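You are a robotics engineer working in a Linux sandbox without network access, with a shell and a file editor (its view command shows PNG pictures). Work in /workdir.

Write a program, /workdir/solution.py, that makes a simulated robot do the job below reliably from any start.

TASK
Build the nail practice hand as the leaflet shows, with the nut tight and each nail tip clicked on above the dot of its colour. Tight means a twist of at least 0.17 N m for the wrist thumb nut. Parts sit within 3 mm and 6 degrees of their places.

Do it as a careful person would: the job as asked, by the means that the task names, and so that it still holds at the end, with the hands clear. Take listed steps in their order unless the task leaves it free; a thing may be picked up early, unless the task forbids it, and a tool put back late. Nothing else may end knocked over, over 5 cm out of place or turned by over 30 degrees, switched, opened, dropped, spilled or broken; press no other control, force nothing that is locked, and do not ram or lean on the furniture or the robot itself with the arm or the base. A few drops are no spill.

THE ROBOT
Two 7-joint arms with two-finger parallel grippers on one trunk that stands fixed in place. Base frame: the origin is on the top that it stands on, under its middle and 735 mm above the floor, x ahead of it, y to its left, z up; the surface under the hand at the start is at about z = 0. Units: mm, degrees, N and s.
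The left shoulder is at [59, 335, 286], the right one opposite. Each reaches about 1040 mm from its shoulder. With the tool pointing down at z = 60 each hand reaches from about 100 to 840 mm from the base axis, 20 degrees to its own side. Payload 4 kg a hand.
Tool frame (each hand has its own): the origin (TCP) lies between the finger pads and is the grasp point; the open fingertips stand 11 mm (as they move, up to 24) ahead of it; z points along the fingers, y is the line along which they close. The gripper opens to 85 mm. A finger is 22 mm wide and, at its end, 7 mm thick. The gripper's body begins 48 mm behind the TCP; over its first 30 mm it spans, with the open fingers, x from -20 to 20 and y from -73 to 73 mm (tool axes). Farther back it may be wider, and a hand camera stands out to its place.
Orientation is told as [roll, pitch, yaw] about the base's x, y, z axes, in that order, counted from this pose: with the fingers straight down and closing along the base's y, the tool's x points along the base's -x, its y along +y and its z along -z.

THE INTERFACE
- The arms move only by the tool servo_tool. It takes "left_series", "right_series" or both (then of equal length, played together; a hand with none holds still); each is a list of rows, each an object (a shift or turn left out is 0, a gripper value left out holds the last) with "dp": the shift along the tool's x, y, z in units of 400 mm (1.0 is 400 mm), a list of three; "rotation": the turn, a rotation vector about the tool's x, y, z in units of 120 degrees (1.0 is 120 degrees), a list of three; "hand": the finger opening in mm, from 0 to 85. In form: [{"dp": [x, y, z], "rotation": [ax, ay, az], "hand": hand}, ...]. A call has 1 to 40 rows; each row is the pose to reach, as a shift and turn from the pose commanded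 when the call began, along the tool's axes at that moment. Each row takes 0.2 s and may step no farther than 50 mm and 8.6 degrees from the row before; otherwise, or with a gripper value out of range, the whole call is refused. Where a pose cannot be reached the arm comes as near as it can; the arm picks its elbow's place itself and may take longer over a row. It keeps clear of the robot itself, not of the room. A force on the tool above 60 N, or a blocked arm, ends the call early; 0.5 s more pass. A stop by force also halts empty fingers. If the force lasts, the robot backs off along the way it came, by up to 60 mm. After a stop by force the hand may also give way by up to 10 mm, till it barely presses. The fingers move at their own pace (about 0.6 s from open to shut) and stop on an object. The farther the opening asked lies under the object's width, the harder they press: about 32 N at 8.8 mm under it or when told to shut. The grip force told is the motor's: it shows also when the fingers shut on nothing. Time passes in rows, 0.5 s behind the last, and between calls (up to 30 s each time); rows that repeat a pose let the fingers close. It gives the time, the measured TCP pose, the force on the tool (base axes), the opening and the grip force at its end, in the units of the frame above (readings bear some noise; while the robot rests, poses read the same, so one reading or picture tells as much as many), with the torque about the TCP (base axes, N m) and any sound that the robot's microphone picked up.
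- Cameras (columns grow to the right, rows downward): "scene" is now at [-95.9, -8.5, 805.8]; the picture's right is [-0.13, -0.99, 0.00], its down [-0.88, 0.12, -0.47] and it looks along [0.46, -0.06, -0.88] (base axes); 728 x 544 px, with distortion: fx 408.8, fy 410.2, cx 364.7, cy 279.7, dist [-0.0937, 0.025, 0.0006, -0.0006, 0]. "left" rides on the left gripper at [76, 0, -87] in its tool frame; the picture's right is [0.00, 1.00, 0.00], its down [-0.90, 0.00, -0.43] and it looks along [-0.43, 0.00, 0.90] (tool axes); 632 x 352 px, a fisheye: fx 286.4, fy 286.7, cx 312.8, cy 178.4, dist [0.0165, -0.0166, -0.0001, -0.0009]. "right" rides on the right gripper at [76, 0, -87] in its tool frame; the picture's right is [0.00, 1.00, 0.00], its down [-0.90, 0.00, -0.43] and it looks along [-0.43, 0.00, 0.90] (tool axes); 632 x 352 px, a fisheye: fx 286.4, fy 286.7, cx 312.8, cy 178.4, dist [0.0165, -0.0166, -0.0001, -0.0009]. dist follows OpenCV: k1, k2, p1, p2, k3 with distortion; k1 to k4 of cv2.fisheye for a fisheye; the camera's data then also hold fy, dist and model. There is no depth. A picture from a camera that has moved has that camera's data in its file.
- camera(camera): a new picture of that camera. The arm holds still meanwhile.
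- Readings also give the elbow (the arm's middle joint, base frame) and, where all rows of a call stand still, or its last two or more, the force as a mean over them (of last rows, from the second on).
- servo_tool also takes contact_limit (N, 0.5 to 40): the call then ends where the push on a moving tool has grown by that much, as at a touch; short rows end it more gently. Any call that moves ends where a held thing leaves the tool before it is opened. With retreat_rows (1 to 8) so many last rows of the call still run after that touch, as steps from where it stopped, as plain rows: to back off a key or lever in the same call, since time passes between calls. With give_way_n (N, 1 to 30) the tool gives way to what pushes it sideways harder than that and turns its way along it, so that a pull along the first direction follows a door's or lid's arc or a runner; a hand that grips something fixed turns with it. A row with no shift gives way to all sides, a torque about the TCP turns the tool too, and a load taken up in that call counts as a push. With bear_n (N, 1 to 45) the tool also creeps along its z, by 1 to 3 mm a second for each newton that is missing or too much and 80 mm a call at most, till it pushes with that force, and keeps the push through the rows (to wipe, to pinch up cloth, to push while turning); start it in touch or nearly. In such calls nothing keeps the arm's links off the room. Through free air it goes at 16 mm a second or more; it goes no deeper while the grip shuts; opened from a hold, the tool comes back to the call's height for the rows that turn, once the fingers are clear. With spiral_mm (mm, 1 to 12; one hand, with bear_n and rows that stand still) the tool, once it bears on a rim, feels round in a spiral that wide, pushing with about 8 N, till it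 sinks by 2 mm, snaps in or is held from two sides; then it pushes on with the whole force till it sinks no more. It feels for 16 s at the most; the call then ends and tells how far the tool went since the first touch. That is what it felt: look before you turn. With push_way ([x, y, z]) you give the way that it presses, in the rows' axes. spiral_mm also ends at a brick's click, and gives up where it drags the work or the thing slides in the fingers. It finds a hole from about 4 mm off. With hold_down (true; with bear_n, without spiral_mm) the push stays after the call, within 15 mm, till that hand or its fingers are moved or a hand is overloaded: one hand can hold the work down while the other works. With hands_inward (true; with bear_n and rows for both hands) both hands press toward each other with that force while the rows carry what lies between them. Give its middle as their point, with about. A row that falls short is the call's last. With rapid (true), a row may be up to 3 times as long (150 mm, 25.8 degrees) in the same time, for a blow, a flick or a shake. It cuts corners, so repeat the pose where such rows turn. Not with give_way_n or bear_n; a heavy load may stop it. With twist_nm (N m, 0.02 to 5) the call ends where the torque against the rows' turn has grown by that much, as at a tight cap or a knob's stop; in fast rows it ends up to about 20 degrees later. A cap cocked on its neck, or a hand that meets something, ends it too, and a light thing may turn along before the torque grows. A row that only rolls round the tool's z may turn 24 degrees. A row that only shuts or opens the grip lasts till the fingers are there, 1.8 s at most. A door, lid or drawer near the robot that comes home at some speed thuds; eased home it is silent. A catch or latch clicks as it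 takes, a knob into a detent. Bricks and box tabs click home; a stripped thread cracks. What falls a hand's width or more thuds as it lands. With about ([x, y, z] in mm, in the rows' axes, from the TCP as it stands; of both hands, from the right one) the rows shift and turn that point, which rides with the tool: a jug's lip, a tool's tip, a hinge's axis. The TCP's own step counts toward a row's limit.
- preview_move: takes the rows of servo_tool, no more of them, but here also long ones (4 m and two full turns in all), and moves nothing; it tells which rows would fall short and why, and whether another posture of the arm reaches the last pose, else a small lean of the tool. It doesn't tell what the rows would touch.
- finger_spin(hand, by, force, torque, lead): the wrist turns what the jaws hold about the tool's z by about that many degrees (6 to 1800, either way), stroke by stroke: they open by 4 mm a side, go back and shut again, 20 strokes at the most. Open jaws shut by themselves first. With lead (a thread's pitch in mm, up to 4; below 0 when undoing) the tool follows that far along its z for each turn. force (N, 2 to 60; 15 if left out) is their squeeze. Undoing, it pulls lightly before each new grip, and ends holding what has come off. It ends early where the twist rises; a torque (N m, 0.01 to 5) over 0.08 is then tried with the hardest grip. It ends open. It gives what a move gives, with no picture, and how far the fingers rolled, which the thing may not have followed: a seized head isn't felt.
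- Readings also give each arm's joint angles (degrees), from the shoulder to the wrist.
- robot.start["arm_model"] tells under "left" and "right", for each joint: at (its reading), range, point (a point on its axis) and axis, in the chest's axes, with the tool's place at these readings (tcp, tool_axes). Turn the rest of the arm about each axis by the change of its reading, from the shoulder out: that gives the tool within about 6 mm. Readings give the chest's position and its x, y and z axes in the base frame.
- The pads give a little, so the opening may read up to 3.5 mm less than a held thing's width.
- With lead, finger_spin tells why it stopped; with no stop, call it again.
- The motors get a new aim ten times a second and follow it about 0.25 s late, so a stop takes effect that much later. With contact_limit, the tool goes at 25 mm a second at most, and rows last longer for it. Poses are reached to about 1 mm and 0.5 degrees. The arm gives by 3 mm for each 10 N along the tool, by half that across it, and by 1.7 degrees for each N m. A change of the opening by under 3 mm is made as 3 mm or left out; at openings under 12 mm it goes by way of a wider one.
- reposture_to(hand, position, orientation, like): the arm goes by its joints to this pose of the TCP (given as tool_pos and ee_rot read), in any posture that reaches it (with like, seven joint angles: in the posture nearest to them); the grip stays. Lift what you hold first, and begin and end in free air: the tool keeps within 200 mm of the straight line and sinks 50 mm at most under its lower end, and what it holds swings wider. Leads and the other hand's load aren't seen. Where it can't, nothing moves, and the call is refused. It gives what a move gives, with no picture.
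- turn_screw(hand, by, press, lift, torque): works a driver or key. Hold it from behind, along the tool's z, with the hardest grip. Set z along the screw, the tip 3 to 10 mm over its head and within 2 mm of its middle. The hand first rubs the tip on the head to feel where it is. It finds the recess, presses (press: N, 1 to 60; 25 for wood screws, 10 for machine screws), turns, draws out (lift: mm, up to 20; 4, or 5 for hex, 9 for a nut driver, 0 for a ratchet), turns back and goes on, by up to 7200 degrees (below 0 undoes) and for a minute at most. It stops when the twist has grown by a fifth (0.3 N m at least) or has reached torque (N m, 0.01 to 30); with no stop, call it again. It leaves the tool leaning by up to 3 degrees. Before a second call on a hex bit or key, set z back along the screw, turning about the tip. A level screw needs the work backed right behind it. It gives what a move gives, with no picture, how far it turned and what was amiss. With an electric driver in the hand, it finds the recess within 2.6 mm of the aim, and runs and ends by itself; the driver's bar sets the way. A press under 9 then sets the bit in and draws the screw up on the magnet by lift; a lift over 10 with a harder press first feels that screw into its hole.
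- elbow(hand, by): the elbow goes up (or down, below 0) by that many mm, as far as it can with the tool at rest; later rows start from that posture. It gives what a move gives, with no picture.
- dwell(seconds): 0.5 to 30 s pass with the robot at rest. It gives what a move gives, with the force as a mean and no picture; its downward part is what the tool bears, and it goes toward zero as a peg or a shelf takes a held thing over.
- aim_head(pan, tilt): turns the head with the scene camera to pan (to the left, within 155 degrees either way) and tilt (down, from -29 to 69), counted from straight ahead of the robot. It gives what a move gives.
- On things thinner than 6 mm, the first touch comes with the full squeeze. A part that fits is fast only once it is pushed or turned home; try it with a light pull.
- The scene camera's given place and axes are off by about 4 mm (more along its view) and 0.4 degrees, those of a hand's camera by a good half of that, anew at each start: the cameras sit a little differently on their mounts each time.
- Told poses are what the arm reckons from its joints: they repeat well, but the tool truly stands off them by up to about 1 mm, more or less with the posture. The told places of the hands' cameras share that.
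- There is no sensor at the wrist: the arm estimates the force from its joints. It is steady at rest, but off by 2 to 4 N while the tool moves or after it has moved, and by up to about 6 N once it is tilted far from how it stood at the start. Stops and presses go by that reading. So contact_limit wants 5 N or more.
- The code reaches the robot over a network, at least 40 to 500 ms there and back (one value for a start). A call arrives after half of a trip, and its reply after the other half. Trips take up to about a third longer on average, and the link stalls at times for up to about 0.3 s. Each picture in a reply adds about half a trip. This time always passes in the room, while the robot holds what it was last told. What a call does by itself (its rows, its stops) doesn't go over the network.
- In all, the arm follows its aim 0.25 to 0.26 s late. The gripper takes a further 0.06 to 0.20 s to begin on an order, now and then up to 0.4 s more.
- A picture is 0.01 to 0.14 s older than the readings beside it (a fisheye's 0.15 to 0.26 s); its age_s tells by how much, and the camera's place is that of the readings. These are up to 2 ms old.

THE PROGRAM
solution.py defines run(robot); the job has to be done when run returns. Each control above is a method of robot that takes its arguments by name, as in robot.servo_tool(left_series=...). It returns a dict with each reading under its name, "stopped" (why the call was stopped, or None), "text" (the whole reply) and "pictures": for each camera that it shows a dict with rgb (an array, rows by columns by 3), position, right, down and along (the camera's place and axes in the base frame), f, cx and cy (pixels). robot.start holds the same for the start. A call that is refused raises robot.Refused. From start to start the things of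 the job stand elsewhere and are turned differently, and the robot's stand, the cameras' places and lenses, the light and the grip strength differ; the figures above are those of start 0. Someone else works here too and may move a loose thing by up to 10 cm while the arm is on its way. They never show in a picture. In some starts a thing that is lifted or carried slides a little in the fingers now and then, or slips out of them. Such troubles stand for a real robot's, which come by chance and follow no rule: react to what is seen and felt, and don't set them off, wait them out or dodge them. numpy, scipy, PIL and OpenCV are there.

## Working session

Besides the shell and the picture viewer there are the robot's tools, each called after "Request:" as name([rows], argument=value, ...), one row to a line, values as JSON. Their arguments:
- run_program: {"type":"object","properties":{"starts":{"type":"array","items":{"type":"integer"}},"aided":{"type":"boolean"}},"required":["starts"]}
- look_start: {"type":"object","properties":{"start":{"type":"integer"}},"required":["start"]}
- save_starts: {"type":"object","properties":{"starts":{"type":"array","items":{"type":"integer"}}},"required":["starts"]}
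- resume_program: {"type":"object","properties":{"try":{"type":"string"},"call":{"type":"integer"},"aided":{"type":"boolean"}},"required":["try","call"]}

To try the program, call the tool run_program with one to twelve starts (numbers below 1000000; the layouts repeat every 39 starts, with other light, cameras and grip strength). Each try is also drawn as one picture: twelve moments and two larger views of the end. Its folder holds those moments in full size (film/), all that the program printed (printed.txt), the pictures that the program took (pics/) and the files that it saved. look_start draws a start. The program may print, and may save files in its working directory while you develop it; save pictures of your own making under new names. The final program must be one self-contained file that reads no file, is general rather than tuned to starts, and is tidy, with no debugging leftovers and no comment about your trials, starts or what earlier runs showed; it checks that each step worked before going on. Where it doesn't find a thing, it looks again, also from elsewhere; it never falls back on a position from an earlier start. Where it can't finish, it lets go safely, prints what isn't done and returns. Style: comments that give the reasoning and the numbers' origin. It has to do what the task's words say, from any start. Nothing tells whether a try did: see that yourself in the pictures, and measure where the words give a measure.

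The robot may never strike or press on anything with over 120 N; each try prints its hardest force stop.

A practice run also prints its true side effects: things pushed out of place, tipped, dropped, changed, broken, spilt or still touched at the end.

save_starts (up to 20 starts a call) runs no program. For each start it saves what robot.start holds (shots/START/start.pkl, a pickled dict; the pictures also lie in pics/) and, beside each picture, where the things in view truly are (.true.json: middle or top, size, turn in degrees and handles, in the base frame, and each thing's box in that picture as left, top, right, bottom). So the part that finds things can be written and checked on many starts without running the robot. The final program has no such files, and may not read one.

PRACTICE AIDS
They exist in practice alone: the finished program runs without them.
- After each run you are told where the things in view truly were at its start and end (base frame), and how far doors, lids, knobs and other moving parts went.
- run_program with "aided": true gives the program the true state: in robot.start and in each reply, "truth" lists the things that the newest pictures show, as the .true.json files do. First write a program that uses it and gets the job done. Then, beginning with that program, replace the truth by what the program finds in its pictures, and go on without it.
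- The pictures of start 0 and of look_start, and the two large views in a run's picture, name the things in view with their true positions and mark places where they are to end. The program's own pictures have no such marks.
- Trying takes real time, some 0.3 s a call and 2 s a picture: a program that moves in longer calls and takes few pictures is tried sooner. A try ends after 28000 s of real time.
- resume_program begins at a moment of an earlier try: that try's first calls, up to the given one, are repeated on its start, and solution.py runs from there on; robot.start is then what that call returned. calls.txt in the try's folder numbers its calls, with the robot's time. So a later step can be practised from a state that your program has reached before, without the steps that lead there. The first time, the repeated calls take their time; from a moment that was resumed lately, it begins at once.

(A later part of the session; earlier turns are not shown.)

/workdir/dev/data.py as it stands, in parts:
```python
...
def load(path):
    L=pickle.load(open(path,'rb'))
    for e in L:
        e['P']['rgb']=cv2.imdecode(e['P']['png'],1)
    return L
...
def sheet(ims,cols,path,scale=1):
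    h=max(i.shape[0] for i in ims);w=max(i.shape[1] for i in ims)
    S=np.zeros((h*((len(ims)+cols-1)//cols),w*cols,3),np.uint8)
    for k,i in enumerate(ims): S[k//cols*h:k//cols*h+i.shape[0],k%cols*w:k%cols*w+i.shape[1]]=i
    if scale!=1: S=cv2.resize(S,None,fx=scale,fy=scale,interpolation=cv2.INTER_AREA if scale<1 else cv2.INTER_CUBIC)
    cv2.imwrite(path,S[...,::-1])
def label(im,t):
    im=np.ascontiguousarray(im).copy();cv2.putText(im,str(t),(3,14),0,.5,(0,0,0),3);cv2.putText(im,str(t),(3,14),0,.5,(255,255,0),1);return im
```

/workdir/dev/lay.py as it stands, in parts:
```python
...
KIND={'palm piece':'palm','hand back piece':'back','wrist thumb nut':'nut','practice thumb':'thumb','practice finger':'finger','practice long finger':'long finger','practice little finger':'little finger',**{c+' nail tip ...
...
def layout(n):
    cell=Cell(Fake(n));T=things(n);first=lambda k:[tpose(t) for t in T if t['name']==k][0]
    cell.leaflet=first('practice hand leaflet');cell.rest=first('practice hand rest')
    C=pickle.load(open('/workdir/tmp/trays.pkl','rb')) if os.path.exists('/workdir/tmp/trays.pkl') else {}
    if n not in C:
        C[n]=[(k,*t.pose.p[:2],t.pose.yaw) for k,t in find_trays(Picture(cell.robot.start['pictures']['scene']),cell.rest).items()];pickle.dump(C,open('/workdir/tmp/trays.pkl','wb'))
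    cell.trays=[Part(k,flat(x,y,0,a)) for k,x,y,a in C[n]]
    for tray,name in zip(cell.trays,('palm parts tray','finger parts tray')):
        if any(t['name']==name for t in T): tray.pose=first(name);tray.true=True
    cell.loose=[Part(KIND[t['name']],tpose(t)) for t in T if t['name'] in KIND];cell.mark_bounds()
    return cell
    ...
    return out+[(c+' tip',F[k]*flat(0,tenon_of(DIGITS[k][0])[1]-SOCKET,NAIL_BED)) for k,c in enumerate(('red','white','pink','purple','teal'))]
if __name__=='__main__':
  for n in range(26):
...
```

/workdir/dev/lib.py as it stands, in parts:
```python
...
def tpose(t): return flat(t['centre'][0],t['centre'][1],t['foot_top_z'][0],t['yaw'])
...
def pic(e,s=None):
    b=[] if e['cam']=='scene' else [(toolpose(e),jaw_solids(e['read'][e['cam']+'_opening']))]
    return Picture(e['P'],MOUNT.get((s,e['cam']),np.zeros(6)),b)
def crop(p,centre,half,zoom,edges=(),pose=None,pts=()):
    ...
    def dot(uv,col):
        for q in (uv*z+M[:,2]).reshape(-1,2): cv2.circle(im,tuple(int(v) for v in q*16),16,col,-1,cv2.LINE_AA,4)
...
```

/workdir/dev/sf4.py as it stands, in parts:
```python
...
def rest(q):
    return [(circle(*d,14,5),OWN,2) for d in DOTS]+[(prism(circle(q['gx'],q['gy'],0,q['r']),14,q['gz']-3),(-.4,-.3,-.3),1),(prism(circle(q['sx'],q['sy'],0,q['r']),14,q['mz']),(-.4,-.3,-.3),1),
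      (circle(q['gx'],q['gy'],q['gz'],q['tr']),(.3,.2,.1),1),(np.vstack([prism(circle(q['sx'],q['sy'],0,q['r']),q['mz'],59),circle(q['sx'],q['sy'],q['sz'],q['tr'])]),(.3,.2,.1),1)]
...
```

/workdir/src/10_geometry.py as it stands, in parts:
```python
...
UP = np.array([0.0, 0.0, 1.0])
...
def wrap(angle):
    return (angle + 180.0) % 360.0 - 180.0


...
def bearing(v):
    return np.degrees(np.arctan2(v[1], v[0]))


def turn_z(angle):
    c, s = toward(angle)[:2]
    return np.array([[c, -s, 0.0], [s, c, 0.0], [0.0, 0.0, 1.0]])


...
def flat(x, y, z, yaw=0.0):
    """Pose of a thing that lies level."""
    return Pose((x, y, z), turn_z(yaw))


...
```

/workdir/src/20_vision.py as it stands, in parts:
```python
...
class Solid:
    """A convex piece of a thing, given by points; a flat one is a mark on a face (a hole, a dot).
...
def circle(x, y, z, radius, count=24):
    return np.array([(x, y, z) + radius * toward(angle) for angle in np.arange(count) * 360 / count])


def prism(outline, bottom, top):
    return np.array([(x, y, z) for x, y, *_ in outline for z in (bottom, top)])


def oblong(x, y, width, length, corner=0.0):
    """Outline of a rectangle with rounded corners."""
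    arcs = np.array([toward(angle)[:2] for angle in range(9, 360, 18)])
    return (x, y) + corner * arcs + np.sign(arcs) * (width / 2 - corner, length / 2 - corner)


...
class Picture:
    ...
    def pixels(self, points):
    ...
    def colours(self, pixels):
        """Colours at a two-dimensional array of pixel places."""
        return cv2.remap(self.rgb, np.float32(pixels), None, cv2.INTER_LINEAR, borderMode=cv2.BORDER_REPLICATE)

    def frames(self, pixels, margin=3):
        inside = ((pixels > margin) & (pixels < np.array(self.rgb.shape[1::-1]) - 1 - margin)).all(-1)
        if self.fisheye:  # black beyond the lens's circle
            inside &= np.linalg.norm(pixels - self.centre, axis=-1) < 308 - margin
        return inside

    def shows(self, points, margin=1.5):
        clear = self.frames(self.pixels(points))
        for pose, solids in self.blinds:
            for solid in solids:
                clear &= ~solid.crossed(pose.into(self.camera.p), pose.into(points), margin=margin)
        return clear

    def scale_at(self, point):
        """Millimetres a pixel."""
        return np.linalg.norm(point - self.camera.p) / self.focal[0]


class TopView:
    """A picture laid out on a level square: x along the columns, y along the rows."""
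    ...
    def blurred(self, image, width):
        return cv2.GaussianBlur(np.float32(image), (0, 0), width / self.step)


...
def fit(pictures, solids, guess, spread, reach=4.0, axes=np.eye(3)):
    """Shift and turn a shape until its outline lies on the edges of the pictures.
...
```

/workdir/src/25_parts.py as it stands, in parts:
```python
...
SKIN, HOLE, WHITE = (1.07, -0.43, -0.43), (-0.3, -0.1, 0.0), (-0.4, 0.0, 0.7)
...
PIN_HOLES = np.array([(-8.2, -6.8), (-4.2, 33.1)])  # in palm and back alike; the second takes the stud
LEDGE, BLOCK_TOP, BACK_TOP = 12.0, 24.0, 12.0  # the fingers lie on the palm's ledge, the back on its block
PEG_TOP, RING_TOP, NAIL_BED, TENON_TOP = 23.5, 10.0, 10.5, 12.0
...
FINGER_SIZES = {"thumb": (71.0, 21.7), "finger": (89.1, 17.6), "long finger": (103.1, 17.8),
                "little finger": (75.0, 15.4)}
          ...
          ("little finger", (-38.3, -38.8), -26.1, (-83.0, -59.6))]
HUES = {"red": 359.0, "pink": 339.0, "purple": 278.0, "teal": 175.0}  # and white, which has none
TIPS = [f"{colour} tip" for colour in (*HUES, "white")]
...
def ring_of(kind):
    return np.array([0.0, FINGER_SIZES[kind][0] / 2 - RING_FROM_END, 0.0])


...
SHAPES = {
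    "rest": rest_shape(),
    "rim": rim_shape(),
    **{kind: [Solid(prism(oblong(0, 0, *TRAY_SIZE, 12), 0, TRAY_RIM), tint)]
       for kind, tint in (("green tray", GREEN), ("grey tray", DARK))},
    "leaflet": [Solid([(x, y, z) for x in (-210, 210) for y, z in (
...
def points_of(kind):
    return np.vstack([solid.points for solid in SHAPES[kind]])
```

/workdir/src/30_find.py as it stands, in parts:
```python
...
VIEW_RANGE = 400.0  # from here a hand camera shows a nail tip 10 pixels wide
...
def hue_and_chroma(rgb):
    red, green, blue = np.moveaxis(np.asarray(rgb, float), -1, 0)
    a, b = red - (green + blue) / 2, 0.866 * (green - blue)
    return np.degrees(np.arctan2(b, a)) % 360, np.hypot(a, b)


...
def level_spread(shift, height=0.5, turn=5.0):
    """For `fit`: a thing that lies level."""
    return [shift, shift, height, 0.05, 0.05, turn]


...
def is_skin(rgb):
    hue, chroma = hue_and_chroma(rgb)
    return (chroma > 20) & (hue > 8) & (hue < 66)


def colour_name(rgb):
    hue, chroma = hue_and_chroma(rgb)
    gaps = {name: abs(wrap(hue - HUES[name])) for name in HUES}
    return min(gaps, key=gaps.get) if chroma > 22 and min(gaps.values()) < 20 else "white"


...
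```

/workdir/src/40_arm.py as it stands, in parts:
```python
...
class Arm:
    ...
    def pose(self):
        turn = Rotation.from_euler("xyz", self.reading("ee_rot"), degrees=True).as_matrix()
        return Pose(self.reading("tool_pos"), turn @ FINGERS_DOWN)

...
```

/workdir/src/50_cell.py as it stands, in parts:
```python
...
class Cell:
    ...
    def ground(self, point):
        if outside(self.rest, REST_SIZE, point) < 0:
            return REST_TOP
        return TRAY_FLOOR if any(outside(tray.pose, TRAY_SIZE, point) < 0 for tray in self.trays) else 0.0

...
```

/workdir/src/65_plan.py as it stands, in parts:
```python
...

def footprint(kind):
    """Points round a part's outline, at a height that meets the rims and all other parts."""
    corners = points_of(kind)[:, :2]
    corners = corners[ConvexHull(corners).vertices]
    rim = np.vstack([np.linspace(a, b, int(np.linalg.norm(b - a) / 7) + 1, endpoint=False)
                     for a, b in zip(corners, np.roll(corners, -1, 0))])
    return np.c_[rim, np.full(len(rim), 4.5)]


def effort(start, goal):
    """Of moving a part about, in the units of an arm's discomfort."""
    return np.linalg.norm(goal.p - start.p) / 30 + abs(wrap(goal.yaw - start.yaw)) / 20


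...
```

```bash
cd /workdir && cp src/30_find.py tmp/30_find_old.py && python3 - <<'E'
import re
s=open('src/30_find.py').read()
i=s.index('def colour_name(rgb):')
s=s[:i]+'''def colour_gaps(rgb):
    """How unlike each nail colour it is, in degrees of hue."""
    hue, chroma = hue_and_chroma(rgb)
    hue -= 10 * (min(rgb) / max(*rgb, 1) - 0.6)  # pink is told from red by its paleness as well
    gaps = {name: abs(wrap(hue - HUES[name])) + 2 * max(30 - chroma, 0) for name in HUES}
    return {**gaps, "white": 10 + 2 * max(chroma - 28, 0)}


def ring_round(view, image, radius):
    """What lies `radius` from each spot: one layer for each of 16 directions."""
    shifts = np.round(circle(0, 0, 0, radius / view.step, 16)[:, :2]).astype(int)
    return np.stack([np.roll(image, shift, (0, 1)) for shift in shifts])


def peaks_of(view, score, least):
    """(row, column) of the 20 highest peaks."""
    score = score * view.shown
    cells = np.argwhere((score > least) & (score == ndimage.maximum_filter(score, int(15 / view.step))))
    return [tuple(cell) for cell in cells[np.argsort(-score[tuple(cells.T)])[:20]]]


def guess_by_holes(view, at_height):
    """Palm, back and fingers: their holes are dark spots on skin, and show even where parts touch."""
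    smooth = view.blurred(view.rgb, 1.3)
    shade = np.log(smooth.mean(2) + 10)
    ring = ring_round(view, smooth, 6.5)
    darkness = np.percentile(ring_round(view, shade, 6.5), 20, axis=0) - shade
    holes = peaks_of(view, darkness * is_skin(np.median(ring, 0)), 0.1)
    skin = np.float32(smooth @ SKIN)
    for hole in holes:
        guesses = []
        for mate, (kind, top) in itertools.product(holes, (("palm", BLOCK_TOP), ("back", BACK_TOP))):
            first, second, span = at_height(hole, top), at_height(mate, top), np.r_[PIN_HOLES[1] - PIN_HOLES[0], 0]
            if abs(np.linalg.norm(second - first) - np.linalg.norm(span)) < 4:
                guesses.append((kind, flat(*first, bearing(second - first) - bearing(span)) * flat(*-PIN_HOLES[0], 0)))

        def strip(yaw, x):  # every finger is 62 mm long beyond its ring, and under 22 mm wide
            cells = hole[::-1] + np.linspace((x, -12, 0), (x, -56, 0), 20) @ turn_z(yaw)[:2].T / view.step
            return ndimage.map_coordinates(skin, cells.T[::-1], order=1, mode="nearest")

        yaw = max(range(0, 360, 3), key=lambda yaw: sum(np.percentile(strip(yaw, x), 20) for x in (-4, 4))
                  - np.mean([strip(yaw, x) for x in (-15, 15)]))
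        yield guesses + [(kind, flat(*at_height(hole, RING_TOP), yaw) * flat(*-ring_of(kind))) for kind in FINGER_SIZES]


def guess_by_contrast(view, at_height):
    """Nail tips and the nut stand out against most of what lies round them; a rim may take up the rest."""
    smooth = view.blurred(view.rgb, 2.5)
    tones = smooth - 0.7 * smooth.mean(2, keepdims=True)  # shade changes brightness more than hue
    contrast = np.percentile(np.linalg.norm(ring_round(view, tones, 18) - tones, axis=-1), 30, axis=0)
    near = np.argwhere(np.ones((25, 25))) - 12
    for cell in peaks_of(view, contrast * (smooth.max(2) > 70) * ~(is_skin(smooth) & (hue_and_chroma(smooth)[1] > 36)), 4):
        gaps = colour_gaps(smooth[cell])
        cells = np.clip(cell + near, 0, len(tones) - 1)
        alike = cells[np.linalg.norm(tones[tuple(cells.T)] - tones[cell], axis=1) < 0.55 * contrast[cell]]
        if len(alike) * view.step ** 2 > 60:
            axis = bearing(np.linalg.eigh(np.cov(alike.T))[1][::-1, 1])
            yield [(min(gaps, key=gaps.get) + " tip", flat(*at_height(alike.mean(0), 6.0), axis + way)) for way in (90, -90)]
    shade = np.log(view.blurred(view.rgb.mean(2), 5.0) + 10)
    for cell in peaks_of(view, np.percentile(ring_round(view, shade, 22), 25, axis=0) - shade, 0.2):
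        if hue_and_chroma(smooth[cell])[1] < 40:
            yield [("nut", flat(*at_height(cell, 8.0)))]


def merit(found):
    """Which of two fits to the same patch is the better: mirror images differ only in their scatter."""
    return found.match - found.scatter


def in_good_view(picture, points, within=VIEW_RANGE):
    """For each point, whether a hand camera's picture shows it well enough to find a part there."""
    rays = points - picture.camera.p
    distances = np.linalg.norm(rays, axis=1)
    return (picture.shows(points, margin=3) & picture.frames(picture.pixels(points), margin=6)
            & (distances < within) & (-rays[:, 2] > 0.5 * distances))


def fit_lying(pictures, kind, guess, but_height=0.5):
    """Fit a part that lies level within some 6 mm of the guess."""
    reach = 3 + np.ptp(points_of(kind)[:, 0]) / 16
    rough = fit(pictures, SHAPES[kind], guess, level_spread(6, turn=12), reach=reach)
    return fit(pictures, SHAPES[kind], flat(*rough.pose.p[:2], guess.p[2], rough.pose.yaw), level_spread(3, 1.0), reach=3)


def find_parts(picture, ground):
    """All (kind, fit) in a hand camera's picture; `ground` gives the height of what a point lies over."""
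    eye = picture.camera.p
    view = TopView(picture, (*eye[:2], 12.0), 2 * min(VIEW_RANGE, 1.8 * eye[2]), 1.25)

    def at_height(cell, height):
        """The point under a thing that shows in this cell and stands `height` over the ground."""
        place = view.place(cell[::-1])
        floor = ground(place)
        return eye + (place - eye) * (floor + height - eye[2]) / (place[2] - eye[2]) - height * UP

    found = []
    for guesses in itertools.chain(guess_by_holes(view, at_height), guess_by_contrast(view, at_height)):
        fits = [(kind, fit([picture], SHAPES[kind], guess, level_spread(4, turn=10), reach=4.5))
                for kind, guess in guesses if in_good_view(picture, guess.out(footprint(kind))).mean() > 0.5]
        found += sorted(fits, key=lambda pair: -merit(pair[1]))[:1]
    kept = []
    for kind, best in sorted(found, key=lambda pair: -pair[1].match):
        if best.match > 0.45 and in_good_view(picture, best.pose.out(footprint(kind))).mean() > 0.9 and not any(
                covers(other, earlier.pose, best.pose.p) for other, earlier in kept):
            kept.append((kind, best))
    return kept


def covers(kind, pose, point):
    """Whether the point lies within the part's outline, seen from above."""
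    return ConvexHull(pose.out(footprint(kind))[:, :2]).equations.dot((*point[:2], 1)).max() < 2
'''
open('src/30_find.py','w').write(s)
p=open('src/25_parts.py').read()
p=p.replace('HUES = {"red": 359.0, "pink": 339.0, "purple": 278.0, "teal": 175.0}','HUES = {"red": 3.0, "pink": 348.5, "purple": 285.0, "teal": 176.0}')
pl=open('src/65_plan.py').read()
a=pl.index('def footprint');b=pl.index('def effort')
fp=pl[a:b];pl=pl[:a]+pl[b:]
p=p.rstrip()+'\n\n\n@functools.cache\n'+fp.rstrip()+'\n'
open('src/25_parts.py','w').write(p);open('src/65_plan.py','w').write(pl)
E
cat > dev/t_hand.py <<'E'
from lay import *
KIND.update({'practice finger0':'finger','practice finger1':'finger'})
FIX=[Solid(prism(circle(60,s*330,0,62,12),0,330)) for s in(1,-1)]+[Solid(prism(circle(0,0,0,55,12),0,62)),Solid(prism(oblong(10,0,140,56),60,114))]
def cases(starts):
  for s in starts:
    L=load(RUNS[s]);cell=layout(s)
    for i,e in enumerate(L):
        if e['cam']=='scene': continue
        p=pic(e,s)
        W=e['world'];cell.rest=tpose(W['practice hand rest'])
        p.blinds+=[(cell.leaflet,SHAPES['leaflet']),(cell.rest,SHAPES['rest'][1:]),(flat(0,0,0),FIX)]
        yield s,i,e,p,cell,{n:t for n,t in W.items() if n in KIND}
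def compare(found,W,vis):
    out=[];left=list(found);ok=[]
    for n,t in W.items():
        T=tpose(t);m=[f for f in left if np.linalg.norm((f[1].pose.p-T.p)[:2])<15]
        if not m:
            if vis(KIND[n],T): out.append((f'MISS {KIND[n]}',T.p))
            continue
        k,f=m[0];left.remove(m[0])
        if k!=KIND[n]: out.append((f'{KIND[n]} AS {k} {f.match:.2f}',T.p))
        elif k!='nut' and abs(wrap(f.pose.yaw-T.yaw))>15 and not(k in TIPS and abs(wrap(f.pose.yaw-T.yaw))>165): out.append((f'{k} yaw {wrap(f.pose.yaw-T.yaw):.0f} {f.match:.2f}',T.p))
        else: ok.append((k,f.match))
    return ok,out+[(f'FALSE {k} {f.match:.2f}',f.pose.p) for k,f in left]
if __name__=='__main__':
  ims=[];tot=[];TT=[]
  for s,i,e,p,cell,W in cases(map(int,sys.argv[2:])):
    t0=time.time();F=find_parts(p,cell.ground);TT.append(time.time()-t0)
    ok,bad=compare(F,W,lambda k,T:in_good_view(p,T.out(footprint(k))).all());tot+=ok
    for b,q in bad: ims.append(label(crop(p,q,60,200),f'{s}.{i} {b}'.replace('FALSE','F')))
    if bad: print(s,i,e['tag'],len(ok),[f'{b} {p.scale_at(q):.1f}' for b,q in bad],flush=True)
  print('ok',len(tot),'bad',len(ims),'time',np.mean(TT),max(TT))
  for k in sorted({k for k,_ in tot}): print(k,np.sort([m for kk,m in tot if kk==k])[:6].round(2),sum(kk==k for kk,m in tot))
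  if ims: sheet(ims[:48],8,sys.argv[1])
E
export OMP_NUM_THREADS=1 OPENBLAS_NUM_THREADS=1; (python3 dev/t_hand.py tmp/a.png 0 1 2 3 4 5 6 > tmp/a.txt 2>&1 & python3 dev/t_hand.py tmp/b.png 7 8 9 10 11 12 13 > tmp/b.txt 2>&1; wait); cut -c1-260 tmp/a.txt tmp/b.txt
```

```text
0 1 rest 2 ['MISS white tip 1.0', 'nut AS white tip 0.51 1.3', 'FALSE white tip 0.54 1.2', 'FALSE white tip 0.49 1.1', 'FALSE white tip 0.47 1.1']
0 2 rest 1 ['FALSE white tip 0.71 1.2', 'FALSE white tip 0.70 1.2', 'FALSE white tip 0.48 1.4']
0 3 survey 0 ['FALSE white tip 0.57 1.0', 'FALSE white tip 0.53 1.3', 'FALSE white tip 0.50 1.2']
0 4 palm piece 2 ['FALSE white tip 0.51 0.7', 'FALSE white tip 0.49 1.0', 'FALSE white tip 0.47 0.7']
0 5 wrist thumb nut 2 ['FALSE white tip 0.52 0.8', 'FALSE white tip 0.49 0.7', 'FALSE white tip 0.49 0.7', 'FALSE white tip 0.47 0.8', 'FALSE white tip 0.47 0.7']
0 6 rest 0 ['MISS white tip 1.0', 'FALSE white tip 0.50 1.4', 'FALSE white tip 0.50 1.2', 'FALSE white tip 0.47 1.1', 'FALSE white tip 0.46 1.3']
0 7 rest 2 ['MISS long finger 1.3', 'MISS white tip 1.0', 'nut AS white tip 0.60 1.3']
0 8 survey 7 ['MISS white tip 1.1']
0 9 practice thumb 4 ['FALSE white tip 0.47 0.8']
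0 10 practice long finger 4 ['FALSE white tip 0.63 0.8', 'FALSE white tip 0.63 0.8', 'FALSE white tip 0.49 0.8', 'FALSE white tip 0.48 0.8']
0 11 practice finger1 2 ['FALSE white tip 0.50 0.8', 'FALSE white tip 0.49 0.6', 'FALSE white tip 0.46 0.8']
0 12 practice little finger 5 ['MISS white tip 0.8', 'FALSE white tip 0.47 0.6']
0 13 red nail tip 2 ['MISS white tip 0.7']
0 14 white nail tip 1 ['MISS white tip 0.5']
1 1 rest 0 ['FALSE white tip 0.47 1.2', 'FALSE white tip 0.47 1.0', 'FALSE white tip 0.46 1.1']
1 3 survey 2 ['FALSE white tip 0.68 1.2', 'FALSE white tip 0.52 1.1', 'FALSE white tip 0.51 1.2']
1 4 palm piece 1 ['FALSE white tip 0.60 0.9', 'FALSE white tip 0.55 0.9', 'FALSE white tip 0.51 0.7', 'FALSE white tip 0.49 0.8', 'FALSE white tip 0.45 0.7']
1 5 hand back piece 1 ['FALSE white tip 0.56 0.9', 'FALSE white tip 0.56 0.9']
1 6 wrist thumb nut 1 ['FALSE white tip 0.47 1.1']
1 7 rest 2 ['MISS pink tip 1.3', 'FALSE white tip 0.48 1.0', 'FALSE white tip 0.48 1.2', 'FALSE red tip 0.47 1.3']
1 8 rest 1 ['FALSE white tip 0.65 1.0', 'FALSE white tip 0.49 1.0', 'FALSE white tip 0.49 1.0', 'FALSE white tip 0.48 1.0', 'FALSE white tip 0.47 1.1', 'FALSE white tip 0.47 1.0', 'FALSE white tip 0.46 1.1']
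1 9 survey 6 ['FALSE white tip 0.61 0.9', 'FALSE white tip 0.50 1.1']
1 10 practice thumb 4 ['FALSE white tip 0.49 0.8']
1 11 practice long finger 2 ['MISS finger 0.6', 'FALSE white tip 0.49 0.7']
1 12 practice finger1 4 ['finger AS thumb 0.48 0.9', 'FALSE white tip 0.60 1.0', 'FALSE white tip 0.53 0.9', 'FALSE white tip 0.51 1.0', 'FALSE white tip 0.46 0.8', 'FALSE white tip 0.46 0.6']
1 13 practice little finger 5 ['FALSE white tip 0.59 0.9', 'FALSE red tip 0.46 0.8']
1 15 white nail tip 1 ['MISS white tip 0.5']
1 16 pink nail tip 1 ['thumb AS finger 0.59 0.7', 'long finger AS little finger 0.56 0.7', 'FALSE white tip 0.49 0.8']
1 18 teal nail tip 1 ['MISS white tip 0.5', 'FALSE white tip 0.46 0.5']
2 1 rest 5 ['FALSE red tip 0.71 1.3', 'FALSE white tip 0.65 1.0', 'FALSE white tip 0.61 1.0', 'FALSE white tip 0.46 1.2']
2 2 rest 1 ['FALSE white tip 0.64 1.1', 'FALSE white tip 0.64 1.0', 'FALSE white tip 0.61 1.0', 'FALSE white tip 0.58 1.0', 'FALSE white tip 0.56 1.3', 'FALSE white tip 0.56 1.3', 'FALSE white tip 0.53 1.1', 'FALSE white tip 0.47 1.2']
2 3 survey 1 ['FALSE red tip 0.57 0.9', 'FALSE white tip 0.56 1.1', 'FALSE white tip 0.49 1.0', 'FALSE white tip 0.45 1.0']
2 4 hand back piece 1 ['FALSE red tip 0.52 1.3', 'FALSE white tip 0.48 0.9']
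2 5 wrist thumb nut 0 ['MISS nut 0.5']
2 6 rest 0 ['nut AS white tip 0.52 1.2', 'FALSE white tip 0.70 1.0', 'FALSE white tip 0.61 1.0', 'FALSE white tip 0.57 1.0', 'FALSE white tip 0.55 1.0', 'FALSE white tip 0.50 1.0', 'FALSE white tip 0.50 1.0']
2 7 rest 4 ['thumb AS red tip 0.54 1.4', 'MISS nut 1.2', 'FALSE white tip 0.60 1.0', 'FALSE red tip 0.51 1.1', 'FALSE red tip 0.46 1.1']
2 8 survey 7 ['MISS white tip 1.2', 'FALSE white tip 0.47 1.1']
2 9 palm piece 0 ['FALSE white tip 0.55 0.8', 'FALSE white tip 0.48 0.8']
2 10 practice thumb 5 ['FALSE white tip 0.55 1.0', 'FALSE white tip 0.48 0.8', 'FALSE white tip 0.46 0.8', 'FALSE white tip 0.46 0.8']
2 11 practice finger0 5 ['finger AS little finger 0.64 0.8', 'FALSE white tip 0.68 0.9', 'FALSE white tip 0.61 0.9', 'FALSE white tip 0.53 0.9', 'FALSE white tip 0.50 1.0', 'FALSE white tip 0.47 0.9']
2 12 practice finger1 5 ['FALSE white tip 0.49 0.6', 'FALSE white tip 0.47 0.7', 'FALSE red tip 0.45 0.8']
2 14 white nail tip 1 ['MISS white tip 0.5']
2 15 pink nail tip 2 ['thumb AS finger 0.60 0.6', 'MISS finger 0.8', 'FALSE red tip 0.48 0.7']
2 17 teal nail tip 1 ['FALSE white tip 0.52 0.8']
3 1 rest 4 ['finger AS long finger 0.69 1.1', 'long finger AS finger 0.49 1.4', 'FALSE white tip 0.62 1.1']
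3 2 rest 0 ['FALSE white tip 0.73 1.0', 'FALSE white tip 0.65 1.1', 'FALSE white tip 0.62 1.3', 'FALSE white tip 0.45 1.0']
3 3 survey 1 ['nut AS white tip 0.54 1.1', 'FALSE white tip 0.70 1.2', 'FALSE white tip 0.58 1.2', 'FALSE white tip 0.51 1.2', 'FALSE red tip 0.49 1.1']
3 4 hand back piece 1 ['FALSE white tip 0.58 0.9', 'FALSE white tip 0.46 0.8']
3 5 wrist thumb nut 1 ['FALSE white tip 0.49 0.8']
3 6 rest 1 ['MISS nut 1.1']
3 7 rest 4 ['purple tip yaw -159 0.45 1.4', 'MISS nut 1.2', 'FALSE red tip 0.75 1.4']
3 8 survey 8 ['MISS white tip 1.0']
3 9 palm piece 1 ['nut AS white tip 0.54 1.1', 'FALSE white tip 0.51 0.7', 'FALSE white tip 0.45 0.8']
3 10 practice thumb 5 ['MISS white tip 0.7']
3 11 practice finger0 4 ['MISS white tip 0.9', 'FALSE white tip 0.48 0.8']
3 13 red nail tip 3 ['MISS white tip 0.6', 'FALSE white tip 0.47 0.8']
3 14 white nail tip 0 ['MISS white tip 0.5', 'FALSE red tip 0.46 0.5']
3 17 teal nail tip 3 ['FALSE red tip 0.52 0.9', 'FALSE white tip 0.50 1.0']
4 1 rest 3 ['FALSE white tip 0.51 1.0', 'FALSE white tip 0.50 1.0', 'FALSE white tip 0.46 1.1']
4 4 palm piece 1 ['FALSE white tip 0.45 0.9']
4 5 hand back piece 1 ['FALSE white tip 0.57 0.9', 'FALSE white tip 0.51 0.9', 'FALSE white tip 0.49 0.9', 'FALSE white tip 0.49 0.9', 'FALSE white tip 0.45 0.9']
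4 6 white nail tip 3 ['FALSE white tip 0.57 0.7', 'FALSE white tip 0.51 0.7']
4 7 wrist thumb nut 1 ['FALSE white tip 0.58 0.9', 'FALSE white tip 0.52 0.9', 'FALSE white tip 0.49 1.0', 'FALSE white tip 0.47 0.6']
4 8 rest 5 ['FALSE white tip 0.47 1.0', 'FALSE red tip 0.46 1.4']
4 9 rest 1 ['FALSE white tip 0.52 1.1', 'FALSE nut 0.48 1.3']
4 10 survey 8 ['FALSE red tip 0.57 1.0']
4 12 practice finger0 5 ['MISS white tip 0.9']
4 13 practice finger1 5 ['FALSE red tip 0.47 0.9']
4 14 red nail tip 5 ['MISS long finger 0.7', 'FALSE white tip 0.46 0.7']
4 15 pink nail tip 4 ['FALSE white tip 0.50 0.6']
4 17 teal nail tip 2 ['FALSE red tip 0.67 0.9']
5 1 rest 2 ['FALSE white tip 0.68 1.4', 'FALSE white tip 0.55 1.2', 'FALSE white tip 0.52 1.2', 'FALSE white tip 0.49 1.2', 'FALSE white tip 0.46 1.4']
5 2 rest 1 ['FALSE white tip 0.53 1.3']
5 3 survey 0 ['FALSE white tip 0.55 1.2', 'FALSE white tip 0.45 1.2']
5 4 palm piece 0 ['FALSE white tip 0.55 0.8']
5 5 hand back piece 0 ['FALSE white tip 0.48 0.9']
5 8 rest 2 ['FALSE white tip 0.52 1.0', 'FALSE red tip 0.52 1.3', 'FALSE white tip 0.45 1.4']
5 9 rest 0 ['FALSE white tip 0.64 1.1']
5 10 survey 9 ['MISS white tip 1.0', 'FALSE white tip 0.56 1.2', 'FALSE white tip 0.49 1.1']
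5 11 practice thumb 5 ['FALSE white tip 0.50 0.9']
5 12 practice finger0 5 ['thumb AS finger 0.57 0.8', 'finger AS long finger 0.59 0.9', 'FALSE white tip 0.57 1.0', 'FALSE white tip 0.46 0.9']
5 13 practice long finger 6 ['FALSE white tip 0.50 0.8']
5 14 practice finger1 7 ['MISS white tip 0.7']
5 15 practice little finger 6 ['FALSE white tip 0.55 0.8', 'FALSE white tip 0.46 0.8']
5 16 white nail tip 3 ['finger AS little finger 0.54 0.7', 'MISS white tip 0.5']
5 18 purple nail tip 4 ['MISS white tip 0.6', 'FALSE white tip 0.49 0.6', 'FALSE red tip 0.48 0.7', 'FALSE white tip 0.46 0.8']
5 19 teal nail tip 3 ['finger AS little finger 0.60 0.6', 'MISS white tip 0.6', 'FALSE white tip 0.46 0.8']
6 1 rest 3 ['MISS white tip 1.1', 'FALSE white tip 0.63 1.1', 'FALSE white tip 0.49 1.1', 'FALSE white tip 0.46 1.1']
6 2 rest 0 ['FALSE white tip 0.65 1.1', 'FALSE red tip 0.60 1.0', 'FALSE white tip 0.54 1.1']
6 3 survey 2 ['nut AS white tip 0.62 1.0', 'FALSE white tip 0.51 1.1', 'FALSE white tip 0.49 1.1', 'FALSE white tip 0.46 1.0', 'FALSE white tip 0.45 1.1']
6 4 palm piece 1 ['FALSE white tip 0.53 0.8', 'FALSE white tip 0.53 0.6']
6 5 hand back piece 1 ['nut AS white tip 0.51 0.8', 'FALSE white tip 0.56 0.7', 'FALSE white tip 0.51 0.9', 'FALSE white tip 0.46 0.9']
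6 6 wrist thumb nut 1 ['FALSE white tip 0.61 1.0', 'FALSE white tip 0.50 1.0']
6 7 rest 1 ['FALSE white tip 0.66 1.2']
6 8 rest 4 ['FALSE red tip 0.67 1.0', 'FALSE white tip 0.52 1.1', 'FALSE white tip 0.50 1.1', 'FALSE white tip 0.49 1.1', 'FALSE nut 0.47 1.2', 'FALSE white tip 0.47 1.1']
6 9 survey 8 ['FALSE white tip 0.50 1.0', 'FALSE white tip 0.48 1.1']
6 11 practice finger0 3 ['thumb AS finger 0.56 0.8', 'FALSE white tip 0.50 0.7', 'FALSE red tip 0.48 0.9', 'FALSE red tip 0.48 0.9']
6 12 practice finger1 4 ['FALSE white tip 0.60 1.0', 'FALSE white tip 0.46 0.7']
6 14 white nail tip 2 ['MISS white tip 0.5', 'FALSE red tip 0.57 0.7']
6 16 purple nail tip 6 ['FALSE white tip 0.55 0.7', 'FALSE white tip 0.49 0.8']
6 17 teal nail tip 2 ['FALSE white tip 0.49 1.0']
ok 320 bad 270 time 3.47361878156662 6.522235155105591
back [0.81 0.81 0.91 0.92 0.94 0.95] 8
finger [0.84 0.85 0.86 0.87 0.88 0.89] 55
little finger [0.9  0.91 0.91 0.91 0.91 0.91] 40
long finger [0.86 0.88 0.89 0.89 0.9  0.9 ] 22
nut [0.74 0.81 0.85 0.9  0.91 0.91] 9
palm [0.72 0.73 0.74 0.8  0.85 0.86] 13
pink tip [0.89 0.91 0.94 0.94 0.94 0.94] 37
purple tip [0.9  0.92 0.94 0.94 0.95 0.95] 32
red tip [0.94 0.96 0.96 0.97 0.97 0.97] 32
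teal tip [0.83 0.93 0.94 0.94 0.94 0.95] 26
thumb [0.89 0.9  0.92 0.92 0.92 0.93] 34
white tip [0.7  0.72 0.84 0.88 0.88 0.93] 12
7 1 rest 0 ['finger AS long finger 0.67 1.2', 'FALSE white tip 0.70 1.0', 'FALSE red tip 0.61 1.2', 'FALSE white tip 0.58 1.0', 'FALSE white tip 0.56 1.0', 'FALSE red tip 0.49 1.4', 'FALSE white tip 0.48 1.0', 'FALSE white tip 0.47 1.1', 'FALSE nut 0.46 1.2', 
7 2 rest 0 ['MISS white tip 1.1', 'FALSE white tip 0.69 1.0', 'FALSE white tip 0.66 1.0', 'FALSE white tip 0.66 1.0']
7 3 survey 3 ['FALSE white tip 0.60 1.2', 'FALSE white tip 0.56 1.1', 'FALSE white tip 0.51 1.1', 'FALSE white tip 0.50 1.2', 'FALSE white tip 0.45 1.0']
7 4 palm piece 1 ['FALSE white tip 0.63 0.9', 'FALSE white tip 0.55 0.9', 'FALSE white tip 0.52 0.9', 'FALSE white tip 0.50 0.7', 'FALSE white tip 0.50 0.9', 'FALSE white tip 0.46 0.7']
7 5 hand back piece 1 ['FALSE white tip 0.59 1.1', 'FALSE white tip 0.57 0.9', 'FALSE white tip 0.56 0.9', 'FALSE white tip 0.53 0.9', 'FALSE white tip 0.50 0.8', 'FALSE white tip 0.48 0.9', 'FALSE white tip 0.46 0.9']
7 6 wrist thumb nut 1 ['FALSE white tip 0.61 1.1', 'FALSE white tip 0.49 0.8']
7 7 rest 0 ['MISS white tip 1.1', 'MISS pink tip 1.1', 'FALSE white tip 0.73 1.0', 'FALSE white tip 0.71 1.1', 'FALSE white tip 0.69 1.0', 'FALSE white tip 0.65 1.0', 'FALSE white tip 0.45 1.0']
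7 8 rest 0 ['FALSE white tip 0.73 1.1', 'FALSE white tip 0.60 1.0', 'FALSE white tip 0.59 1.1', 'FALSE white tip 0.50 1.0', 'FALSE back 0.47 1.3']
7 9 survey 7 ['FALSE white tip 0.53 1.1', 'FALSE white tip 0.49 1.0']
7 10 practice thumb 4 ['finger AS long finger 0.63 0.6', 'FALSE white tip 0.55 1.0']
7 11 practice finger0 4 ['thumb AS finger 0.57 0.8', 'finger AS thumb 0.50 0.9', 'FALSE white tip 0.66 1.0', 'FALSE white tip 0.51 1.0', 'FALSE red tip 0.47 0.8', 'FALSE white tip 0.47 0.8', 'FALSE white tip 0.47 0.7', 'FALSE red tip 0.47 0.7']
7 13 white nail tip 0 ['MISS white tip 0.5', 'pink tip AS red tip 0.98 0.7', 'FALSE white tip 0.48 0.6', 'FALSE red tip 0.46 0.7', 'FALSE white tip 0.45 0.6']
8 1 rest 1 ['FALSE white tip 0.53 1.4', 'FALSE white tip 0.50 1.3', 'FALSE white tip 0.48 1.1']
8 3 survey 1 ['nut AS white tip 0.59 1.0', 'FALSE white tip 0.67 1.2', 'FALSE white tip 0.60 1.2']
8 4 palm piece 1 ['FALSE white tip 0.59 0.9', 'FALSE white tip 0.48 0.9']
8 5 hand back piece 1 ['FALSE white tip 0.64 0.9', 'FALSE white tip 0.59 0.9', 'FALSE white tip 0.57 1.0', 'FALSE white tip 0.56 0.9']
8 6 wrist thumb nut 1 ['FALSE white tip 0.56 1.0', 'FALSE white tip 0.50 0.9', 'FALSE white tip 0.50 1.0']
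8 7 rest 3 ['FALSE white tip 0.47 1.2']
8 8 rest 1 ['FALSE white tip 0.48 1.0']
8 9 survey 5 ['FALSE white tip 0.49 1.1', 'FALSE white tip 0.48 1.1', 'FALSE white tip 0.47 1.1']
8 10 practice thumb 1 ['little finger AS thumb 0.56 0.9']
8 12 practice long finger 1 ['finger AS little finger 0.45 0.6', 'MISS white tip 0.8', 'FALSE white tip 0.51 0.9', 'FALSE white tip 0.48 0.8']
8 13 practice finger1 3 ['MISS white tip 0.7', 'FALSE white tip 0.46 0.7', 'FALSE white tip 0.45 1.0', 'FALSE nut 0.45 1.0']
8 14 practice little finger 3 ['finger AS little finger 0.63 0.7', 'FALSE white tip 0.50 0.7']
8 15 red nail tip 2 ['long finger AS little finger 0.62 0.8']
8 16 white nail tip 3 ['MISS white tip 0.5']
8 19 teal nail tip 2 ['long finger AS white tip 0.51 0.8', 'MISS white tip 0.8']
9 4 palm piece 2 ['FALSE white tip 0.60 0.9', 'FALSE white tip 0.52 0.8', 'FALSE white tip 0.51 0.9', 'FALSE white tip 0.48 0.9', 'FALSE white tip 0.48 0.6']
9 5 hand back piece 1 ['FALSE white tip 0.56 0.9', 'FALSE white tip 0.55 0.9', 'FALSE white tip 0.54 0.9']
9 7 wrist thumb nut 1 ['FALSE white tip 0.62 1.0', 'FALSE white tip 0.62 1.0', 'FALSE white tip 0.50 0.9', 'FALSE white tip 0.47 0.9']
9 8 rest 3 ['finger AS long finger 0.65 1.1', 'MISS pink tip 1.1', 'FALSE white tip 0.48 1.1', 'FALSE white tip 0.47 1.0']
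9 9 rest 0 ['FALSE red tip 0.56 1.1', 'FALSE white tip 0.54 1.0', 'FALSE white tip 0.49 1.0', 'FALSE white tip 0.46 1.1']
9 10 survey 9 ['FALSE white tip 0.51 1.2']
9 11 practice thumb 5 ['FALSE white tip 0.50 1.0']
9 12 practice finger0 6 ['FALSE white tip 0.69 1.0', 'FALSE white tip 0.55 0.9', 'FALSE white tip 0.51 1.0']
9 13 practice long finger 5 ['finger AS little finger 0.57 0.6', 'FALSE white tip 0.69 0.7', 'FALSE white tip 0.59 0.8']
9 14 practice finger1 9 ['FALSE white tip 0.52 0.8', 'FALSE white tip 0.48 0.8']
9 15 red nail tip 2 ['MISS white tip 0.7', 'FALSE white tip 0.48 0.6']
9 16 white nail tip 2 ['MISS white tip 0.5', 'FALSE white tip 0.51 0.5', 'FALSE white tip 0.50 0.5']
9 18 purple nail tip 3 ['FALSE white tip 0.48 0.6']
10 1 rest 1 ['nut AS white tip 0.60 1.1', 'FALSE red tip 0.54 1.2', 'FALSE white tip 0.52 1.1', 'FALSE red tip 0.52 1.4', 'FALSE white tip 0.50 1.0', 'FALSE white tip 0.49 1.1', 'FALSE red tip 0.46 1.2']
10 2 rest 1 ['FALSE white tip 0.59 1.0', 'FALSE white tip 0.57 1.0']
10 3 survey 1 ['FALSE white tip 0.50 1.3', 'FALSE white tip 0.49 1.3', 'FALSE white tip 0.47 1.3', 'FALSE white tip 0.47 1.3', 'FALSE white tip 0.46 1.2']
10 4 palm piece 1 ['FALSE white tip 0.62 0.9', 'FALSE white tip 0.51 0.6', 'FALSE white tip 0.50 0.9', 'FALSE white tip 0.50 0.8', 'FALSE white tip 0.50 0.9']
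10 5 hand back piece 1 ['FALSE white tip 0.60 0.9', 'FALSE white tip 0.58 0.9', 'FALSE white tip 0.55 0.9', 'FALSE white tip 0.49 0.9', 'FALSE white tip 0.48 0.8']
10 6 teal nail tip 2 ['FALSE white tip 0.70 0.8', 'FALSE white tip 0.55 0.6']
10 7 wrist thumb nut 1 ['FALSE white tip 0.55 1.3']
10 8 rest 2 ['MISS white tip 1.3', 'nut AS white tip 0.56 1.1', 'FALSE white tip 0.74 1.1', 'FALSE white tip 0.66 1.0', 'FALSE white tip 0.58 1.0', 'FALSE white tip 0.57 1.0']
10 9 rest 1 ['FALSE white tip 0.73 1.2', 'FALSE white tip 0.69 1.0', 'FALSE white tip 0.68 1.0', 'FALSE white tip 0.67 1.2', 'FALSE white tip 0.65 1.1', 'FALSE white tip 0.61 1.0', 'FALSE white tip 0.49 1.3', 'FALSE white tip 0.47 1.1', 'FALSE white tip 0.45 1
10 10 survey 6 ['MISS thumb 0.9', 'MISS white tip 0.9', 'FALSE white tip 0.57 1.1', 'FALSE white tip 0.54 1.1', 'FALSE white tip 0.53 1.0', 'FALSE white tip 0.53 1.2', 'FALSE white tip 0.50 1.1', 'FALSE white tip 0.50 1.0']
10 11 practice thumb 2 ['MISS little finger 0.6', 'FALSE white tip 0.58 0.9', 'FALSE white tip 0.56 1.0']
10 12 practice finger0 1 ['FALSE white tip 0.56 0.7', 'FALSE white tip 0.54 0.8', 'FALSE white tip 0.53 0.7', 'FALSE white tip 0.53 0.7', 'FALSE white tip 0.47 0.9', 'FALSE white tip 0.46 0.7']
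10 13 practice finger1 1 ['MISS thumb 0.6', 'long finger AS finger 0.67 0.7', 'little finger AS thumb 0.46 0.8']
10 14 practice little finger 2 ['MISS thumb 0.6', 'long finger AS finger 0.65 0.6', 'FALSE white tip 0.53 0.8', 'FALSE white tip 0.47 0.8', 'FALSE white tip 0.46 0.9']
10 15 red nail tip 2 ['FALSE white tip 0.46 0.8']
10 16 white nail tip 1 ['thumb AS finger 0.51 0.6', 'finger AS little finger 0.61 0.7', 'MISS white tip 0.5', 'MISS pink tip 0.6', 'FALSE white tip 0.60 0.8', 'FALSE white tip 0.56 0.8', 'FALSE white tip 0.51 0.6', 'FALSE white tip 0.48 0.8', 'FALSE white tip 
10 17 pink nail tip 0 ['MISS little finger 0.7', 'MISS pink tip 0.5', 'FALSE white tip 0.57 0.8']
11 1 rest 1 ['FALSE white tip 0.55 1.1', 'FALSE white tip 0.51 1.2', 'FALSE white tip 0.50 1.2', 'FALSE white tip 0.48 1.1', 'FALSE white tip 0.47 1.1', 'FALSE red tip 0.45 1.1']
11 2 rest 1 ['MISS nut 1.0', 'FALSE white tip 0.50 1.2', 'FALSE white tip 0.48 1.1', 'FALSE red tip 0.48 1.0']
11 3 survey 2 ['FALSE white tip 0.64 1.1', 'FALSE white tip 0.60 1.1', 'FALSE white tip 0.58 1.1', 'FALSE white tip 0.51 1.1']
11 4 palm piece 1 ['FALSE white tip 0.62 0.7', 'FALSE white tip 0.60 0.9', 'FALSE white tip 0.52 0.9', 'FALSE white tip 0.50 0.7']
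11 5 hand back piece 1 ['FALSE white tip 0.64 0.9', 'FALSE white tip 0.60 1.0', 'FALSE white tip 0.57 0.9']
11 6 rest 3 ['MISS nut 1.0', 'FALSE nut 0.51 1.2']
11 7 rest 1 ['MISS nut 1.0', 'FALSE white tip 0.58 1.2', 'FALSE white tip 0.58 1.1', 'FALSE white tip 0.55 1.0']
11 8 survey 7 ['thumb yaw 18 0.46 1.1', 'FALSE white tip 0.49 1.2']
11 10 practice finger0 1 ['FALSE white tip 0.50 0.9', 'FALSE white tip 0.48 0.9', 'FALSE white tip 0.48 0.8']
11 11 practice little finger 4 ['finger AS little finger 0.58 0.7', 'FALSE white tip 0.55 0.7', 'FALSE white tip 0.46 0.8']
11 12 red nail tip 3 ['MISS white tip 0.7', 'FALSE white tip 0.51 0.8']
11 15 purple nail tip 3 ['long finger AS finger 0.63 0.6', 'finger AS little finger 0.63 0.8']
11 16 teal nail tip 3 ['MISS white tip 0.5', 'FALSE white tip 0.49 0.8']
11 17 wrist thumb nut 1 ['FALSE white tip 0.54 0.6', 'FALSE red tip 0.47 1.1']
12 1 rest 0 ['FALSE white tip 0.67 1.1', 'FALSE white tip 0.60 1.0', 'FALSE white tip 0.47 1.0']
12 2 rest 1 ['MISS nut 1.3', 'FALSE red tip 0.55 1.1', 'FALSE white tip 0.53 1.0', 'FALSE white tip 0.52 1.1']
12 3 survey 3 ['FALSE white tip 0.54 1.1', 'FALSE white tip 0.48 0.9']
12 4 palm piece 1 ['FALSE white tip 0.61 0.9', 'FALSE white tip 0.51 0.6', 'FALSE white tip 0.49 0.9', 'FALSE white tip 0.47 0.9', 'FALSE white tip 0.45 0.6', 'FALSE white tip 0.45 0.9']
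12 5 hand back piece 1 ['FALSE white tip 0.63 0.9', 'FALSE white tip 0.56 0.9', 'FALSE white tip 0.55 0.9', 'FALSE white tip 0.51 0.9']
12 6 wrist thumb nut 1 ['FALSE white tip 0.54 0.6']
12 7 rest 4 ['FALSE white tip 0.76 1.2', 'FALSE white tip 0.58 1.1']
12 8 rest 0 ['FALSE white tip 0.63 1.2', 'FALSE white tip 0.51 1.0', 'FALSE white tip 0.49 1.3', 'FALSE white tip 0.46 1.1', 'FALSE white tip 0.46 1.2']
12 10 practice thumb 4 ['FALSE white tip 0.50 1.0', 'FALSE white tip 0.45 0.9']
12 11 practice long finger 5 ['FALSE white tip 0.58 0.7']
12 12 practice finger1 5 ['FALSE white tip 0.53 1.0']
12 13 red nail tip 1 ['MISS white tip 0.5']
12 14 white nail tip 1 ['MISS white tip 0.5', 'FALSE white tip 0.58 0.8', 'FALSE white tip 0.51 0.7']
12 15 pink nail tip 2 ['finger AS little finger 0.62 0.7', 'FALSE white tip 0.57 0.7']
12 16 purple nail tip 4 ['MISS white tip 0.6', 'FALSE white tip 0.46 0.8']
12 17 teal nail tip 3 ['FALSE white tip 0.47 0.7']
13 1 rest 6 ['FALSE white tip 0.72 1.0', 'FALSE white tip 0.57 1.0', 'FALSE white tip 0.53 1.0', 'FALSE white tip 0.52 1.0', 'FALSE white tip 0.50 1.0', 'FALSE nut 0.45 1.4']
13 2 rest 0 ['FALSE red tip 0.73 1.0', 'FALSE white tip 0.55 0.9', 'FALSE white tip 0.53 1.0']
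13 3 survey 1 ['FALSE white tip 0.65 1.3', 'FALSE white tip 0.58 1.2', 'FALSE white tip 0.53 1.3', 'FALSE nut 0.48 1.3', 'FALSE white tip 0.48 1.2', 'FALSE nut 0.47 1.2', 'FALSE white tip 0.46 1.3']
13 4 hand back piece 1 ['FALSE white tip 0.56 0.8', 'FALSE red tip 0.52 1.3', 'FALSE white tip 0.48 0.9']
13 5 wrist thumb nut 1 ['FALSE white tip 0.59 0.8', 'FALSE white tip 0.52 0.9', 'FALSE white tip 0.47 0.8']
13 6 rest 0 ['FALSE white tip 0.64 1.0', 'FALSE white tip 0.63 1.0', 'FALSE white tip 0.58 1.0', 'FALSE red tip 0.48 1.0']
13 7 rest 0 ['FALSE white tip 0.54 1.0', 'FALSE white tip 0.53 1.1']
13 8 survey 6 ['MISS white tip 1.1', 'FALSE white tip 0.57 1.2', 'FALSE white tip 0.52 1.2', 'FALSE white tip 0.49 1.1', 'FALSE white tip 0.46 1.1']
13 9 palm piece 0 ['FALSE white tip 0.54 0.8', 'FALSE white tip 0.46 0.6']
13 10 practice thumb 5 ['finger AS little finger 0.65 0.9']
13 11 practice long finger 5 ['finger AS long finger 0.63 0.7']
13 12 practice finger1 5 ['finger AS thumb 0.60 1.1', 'MISS white tip 0.7']
13 13 practice little finger 4 ['thumb AS finger 0.52 0.7', 'finger AS little finger 0.62 0.8', 'MISS white tip 0.9', 'FALSE white tip 0.50 0.9', 'FALSE white tip 0.47 0.7', 'FALSE white tip 0.46 0.9']
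13 14 red nail tip 2 ['thumb AS finger 0.60 0.7', 'FALSE red tip 0.64 0.8', 'FALSE red tip 0.56 0.8', 'FALSE red tip 0.47 0.8']
13 15 white nail tip 3 ['finger AS little finger 0.56 0.6', 'FALSE white tip 0.48 0.7', 'FALSE white tip 0.45 0.5', 'FALSE white tip 0.45 0.5']
13 16 pink nail tip 4 ['FALSE white tip 0.52 0.8', 'FALSE white tip 0.51 0.5']
13 17 purple nail tip 2 ['finger AS red tip 0.47 0.8']
13 18 teal nail tip 2 ['FALSE white tip 0.54 1.0']
ok 277 bad 354 time 3.326669989562616 6.556920528411865
back [0.75 0.78 0.8  0.8  0.81 0.83] 12
finger [0.81 0.85 0.87 0.87 0.88 0.89] 48
little finger [0.5  0.87 0.88 0.88 0.89 0.89] 33
long finger [0.89 0.9  0.9  0.9  0.9  0.91] 16
nut [0.77 0.9  0.9  0.9  0.9  0.91] 11
palm [0.71 0.74 0.74 0.74 0.75 0.76] 16
pink tip [0.76 0.82 0.9  0.9  0.94 0.94] 25
purple tip [0.78 0.89 0.89 0.92 0.95 0.95] 29
red tip [0.96 0.96 0.97 0.97 0.97 0.97] 30
teal tip [0.75 0.79 0.82 0.87 0.88 0.9 ] 27
thumb [0.47 0.85 0.91 0.91 0.91 0.92] 23
white tip [0.79 0.89 0.92 0.94 0.97 0.97] 7
```

```bash
cd /workdir && cat > dev/_a.py <<'E'
from t_hand import *
ims=[];last={}
for s,i,e,p,cell,W in cases(range(14)):
    T=tpose(W['white nail tip'])
    if in_good_view(p,T.out(footprint('white tip'))).all() and p.scale_at(T.p)<1.25:
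        ins=np.median(p.colours(p.pixels(T.out(circle(0,0,7,1)*(3.5,7,1)))[None])[0],0);out=np.median(p.colours(p.pixels(T.out(circle(0,0,0,1)*(14,19,1)))[None])[0],0)
        ims.append(label(crop(p,T.p,30,150),f'{s}.{i} {p.scale_at(T.p):.1f}'))
        if last.get(s,0)<2: print(s,i,ins.round(),out.round(),end=' | ');last[s]=last.get(s,0)+1
sheet(ims,12,'tmp/a.png')
E
python3 dev/_a.py
```

```text
0 1 [255. 247. 236.] [248. 242. 232.] | 0 6 [244. 240. 230.] [236. 235. 227.] | 1 15 [253. 250. 241.] [242. 242. 237.] | 1 18 [255. 255. 251.] [254. 252. 249.] | 2 8 [221. 213. 203.] [203. 198. 189.] | 2 14 [209. 201. 191.] [183. 178. 169.] | 3 8 [225. 215. 202.] [168. 166. 160.] | 3 10 [239. 230. 220.] [169. 170. 167.] | 4 6 [234. 227. 214.] [ 98. 103. 104.] | 4 10 [244. 240. 233.] [126. 131. 133.] | 5 10 [249. 241. 233.] [196. 192. 188.] | 5 14 [230. 222. 213.] [187. 184. 181.] | 6 1 [255. 255. 255.] [172. 176. 179.] | 6 8 [255. 247. 235.] [124. 126. 127.] | 7 2 [255. 254. 254.] [254. 251. 236.] | 7 7 [255. 255. 254.] [242. 232. 211.] | 8 12 [254. 254. 254.] [254. 254. 254.] | 8 13 [255. 254. 255.] [253. 254. 254.] | 9 10 [255. 255. 249.] [128. 132. 133.] | 9 14 [254. 254. 252.] [158. 161. 160.] | 10 10 [255. 255. 255.] [230. 223. 211.] | 10 16 [255. 255. 251.] [189. 183. 172.] | 11 9 [255. 242. 222.] [137. 129. 122.] | 11 12 [255. 255. 248.] [217. 210. 202.] | 12 13 [247. 248. 238.] [205. 212. 209.] | 12 14 [237. 237. 229.] [197. 205. 202.] | 13 8 [239. 227. 220.] [209. 204. 200.] | 13 12 [255. 249. 244.] [237. 232. 230.] | 
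```

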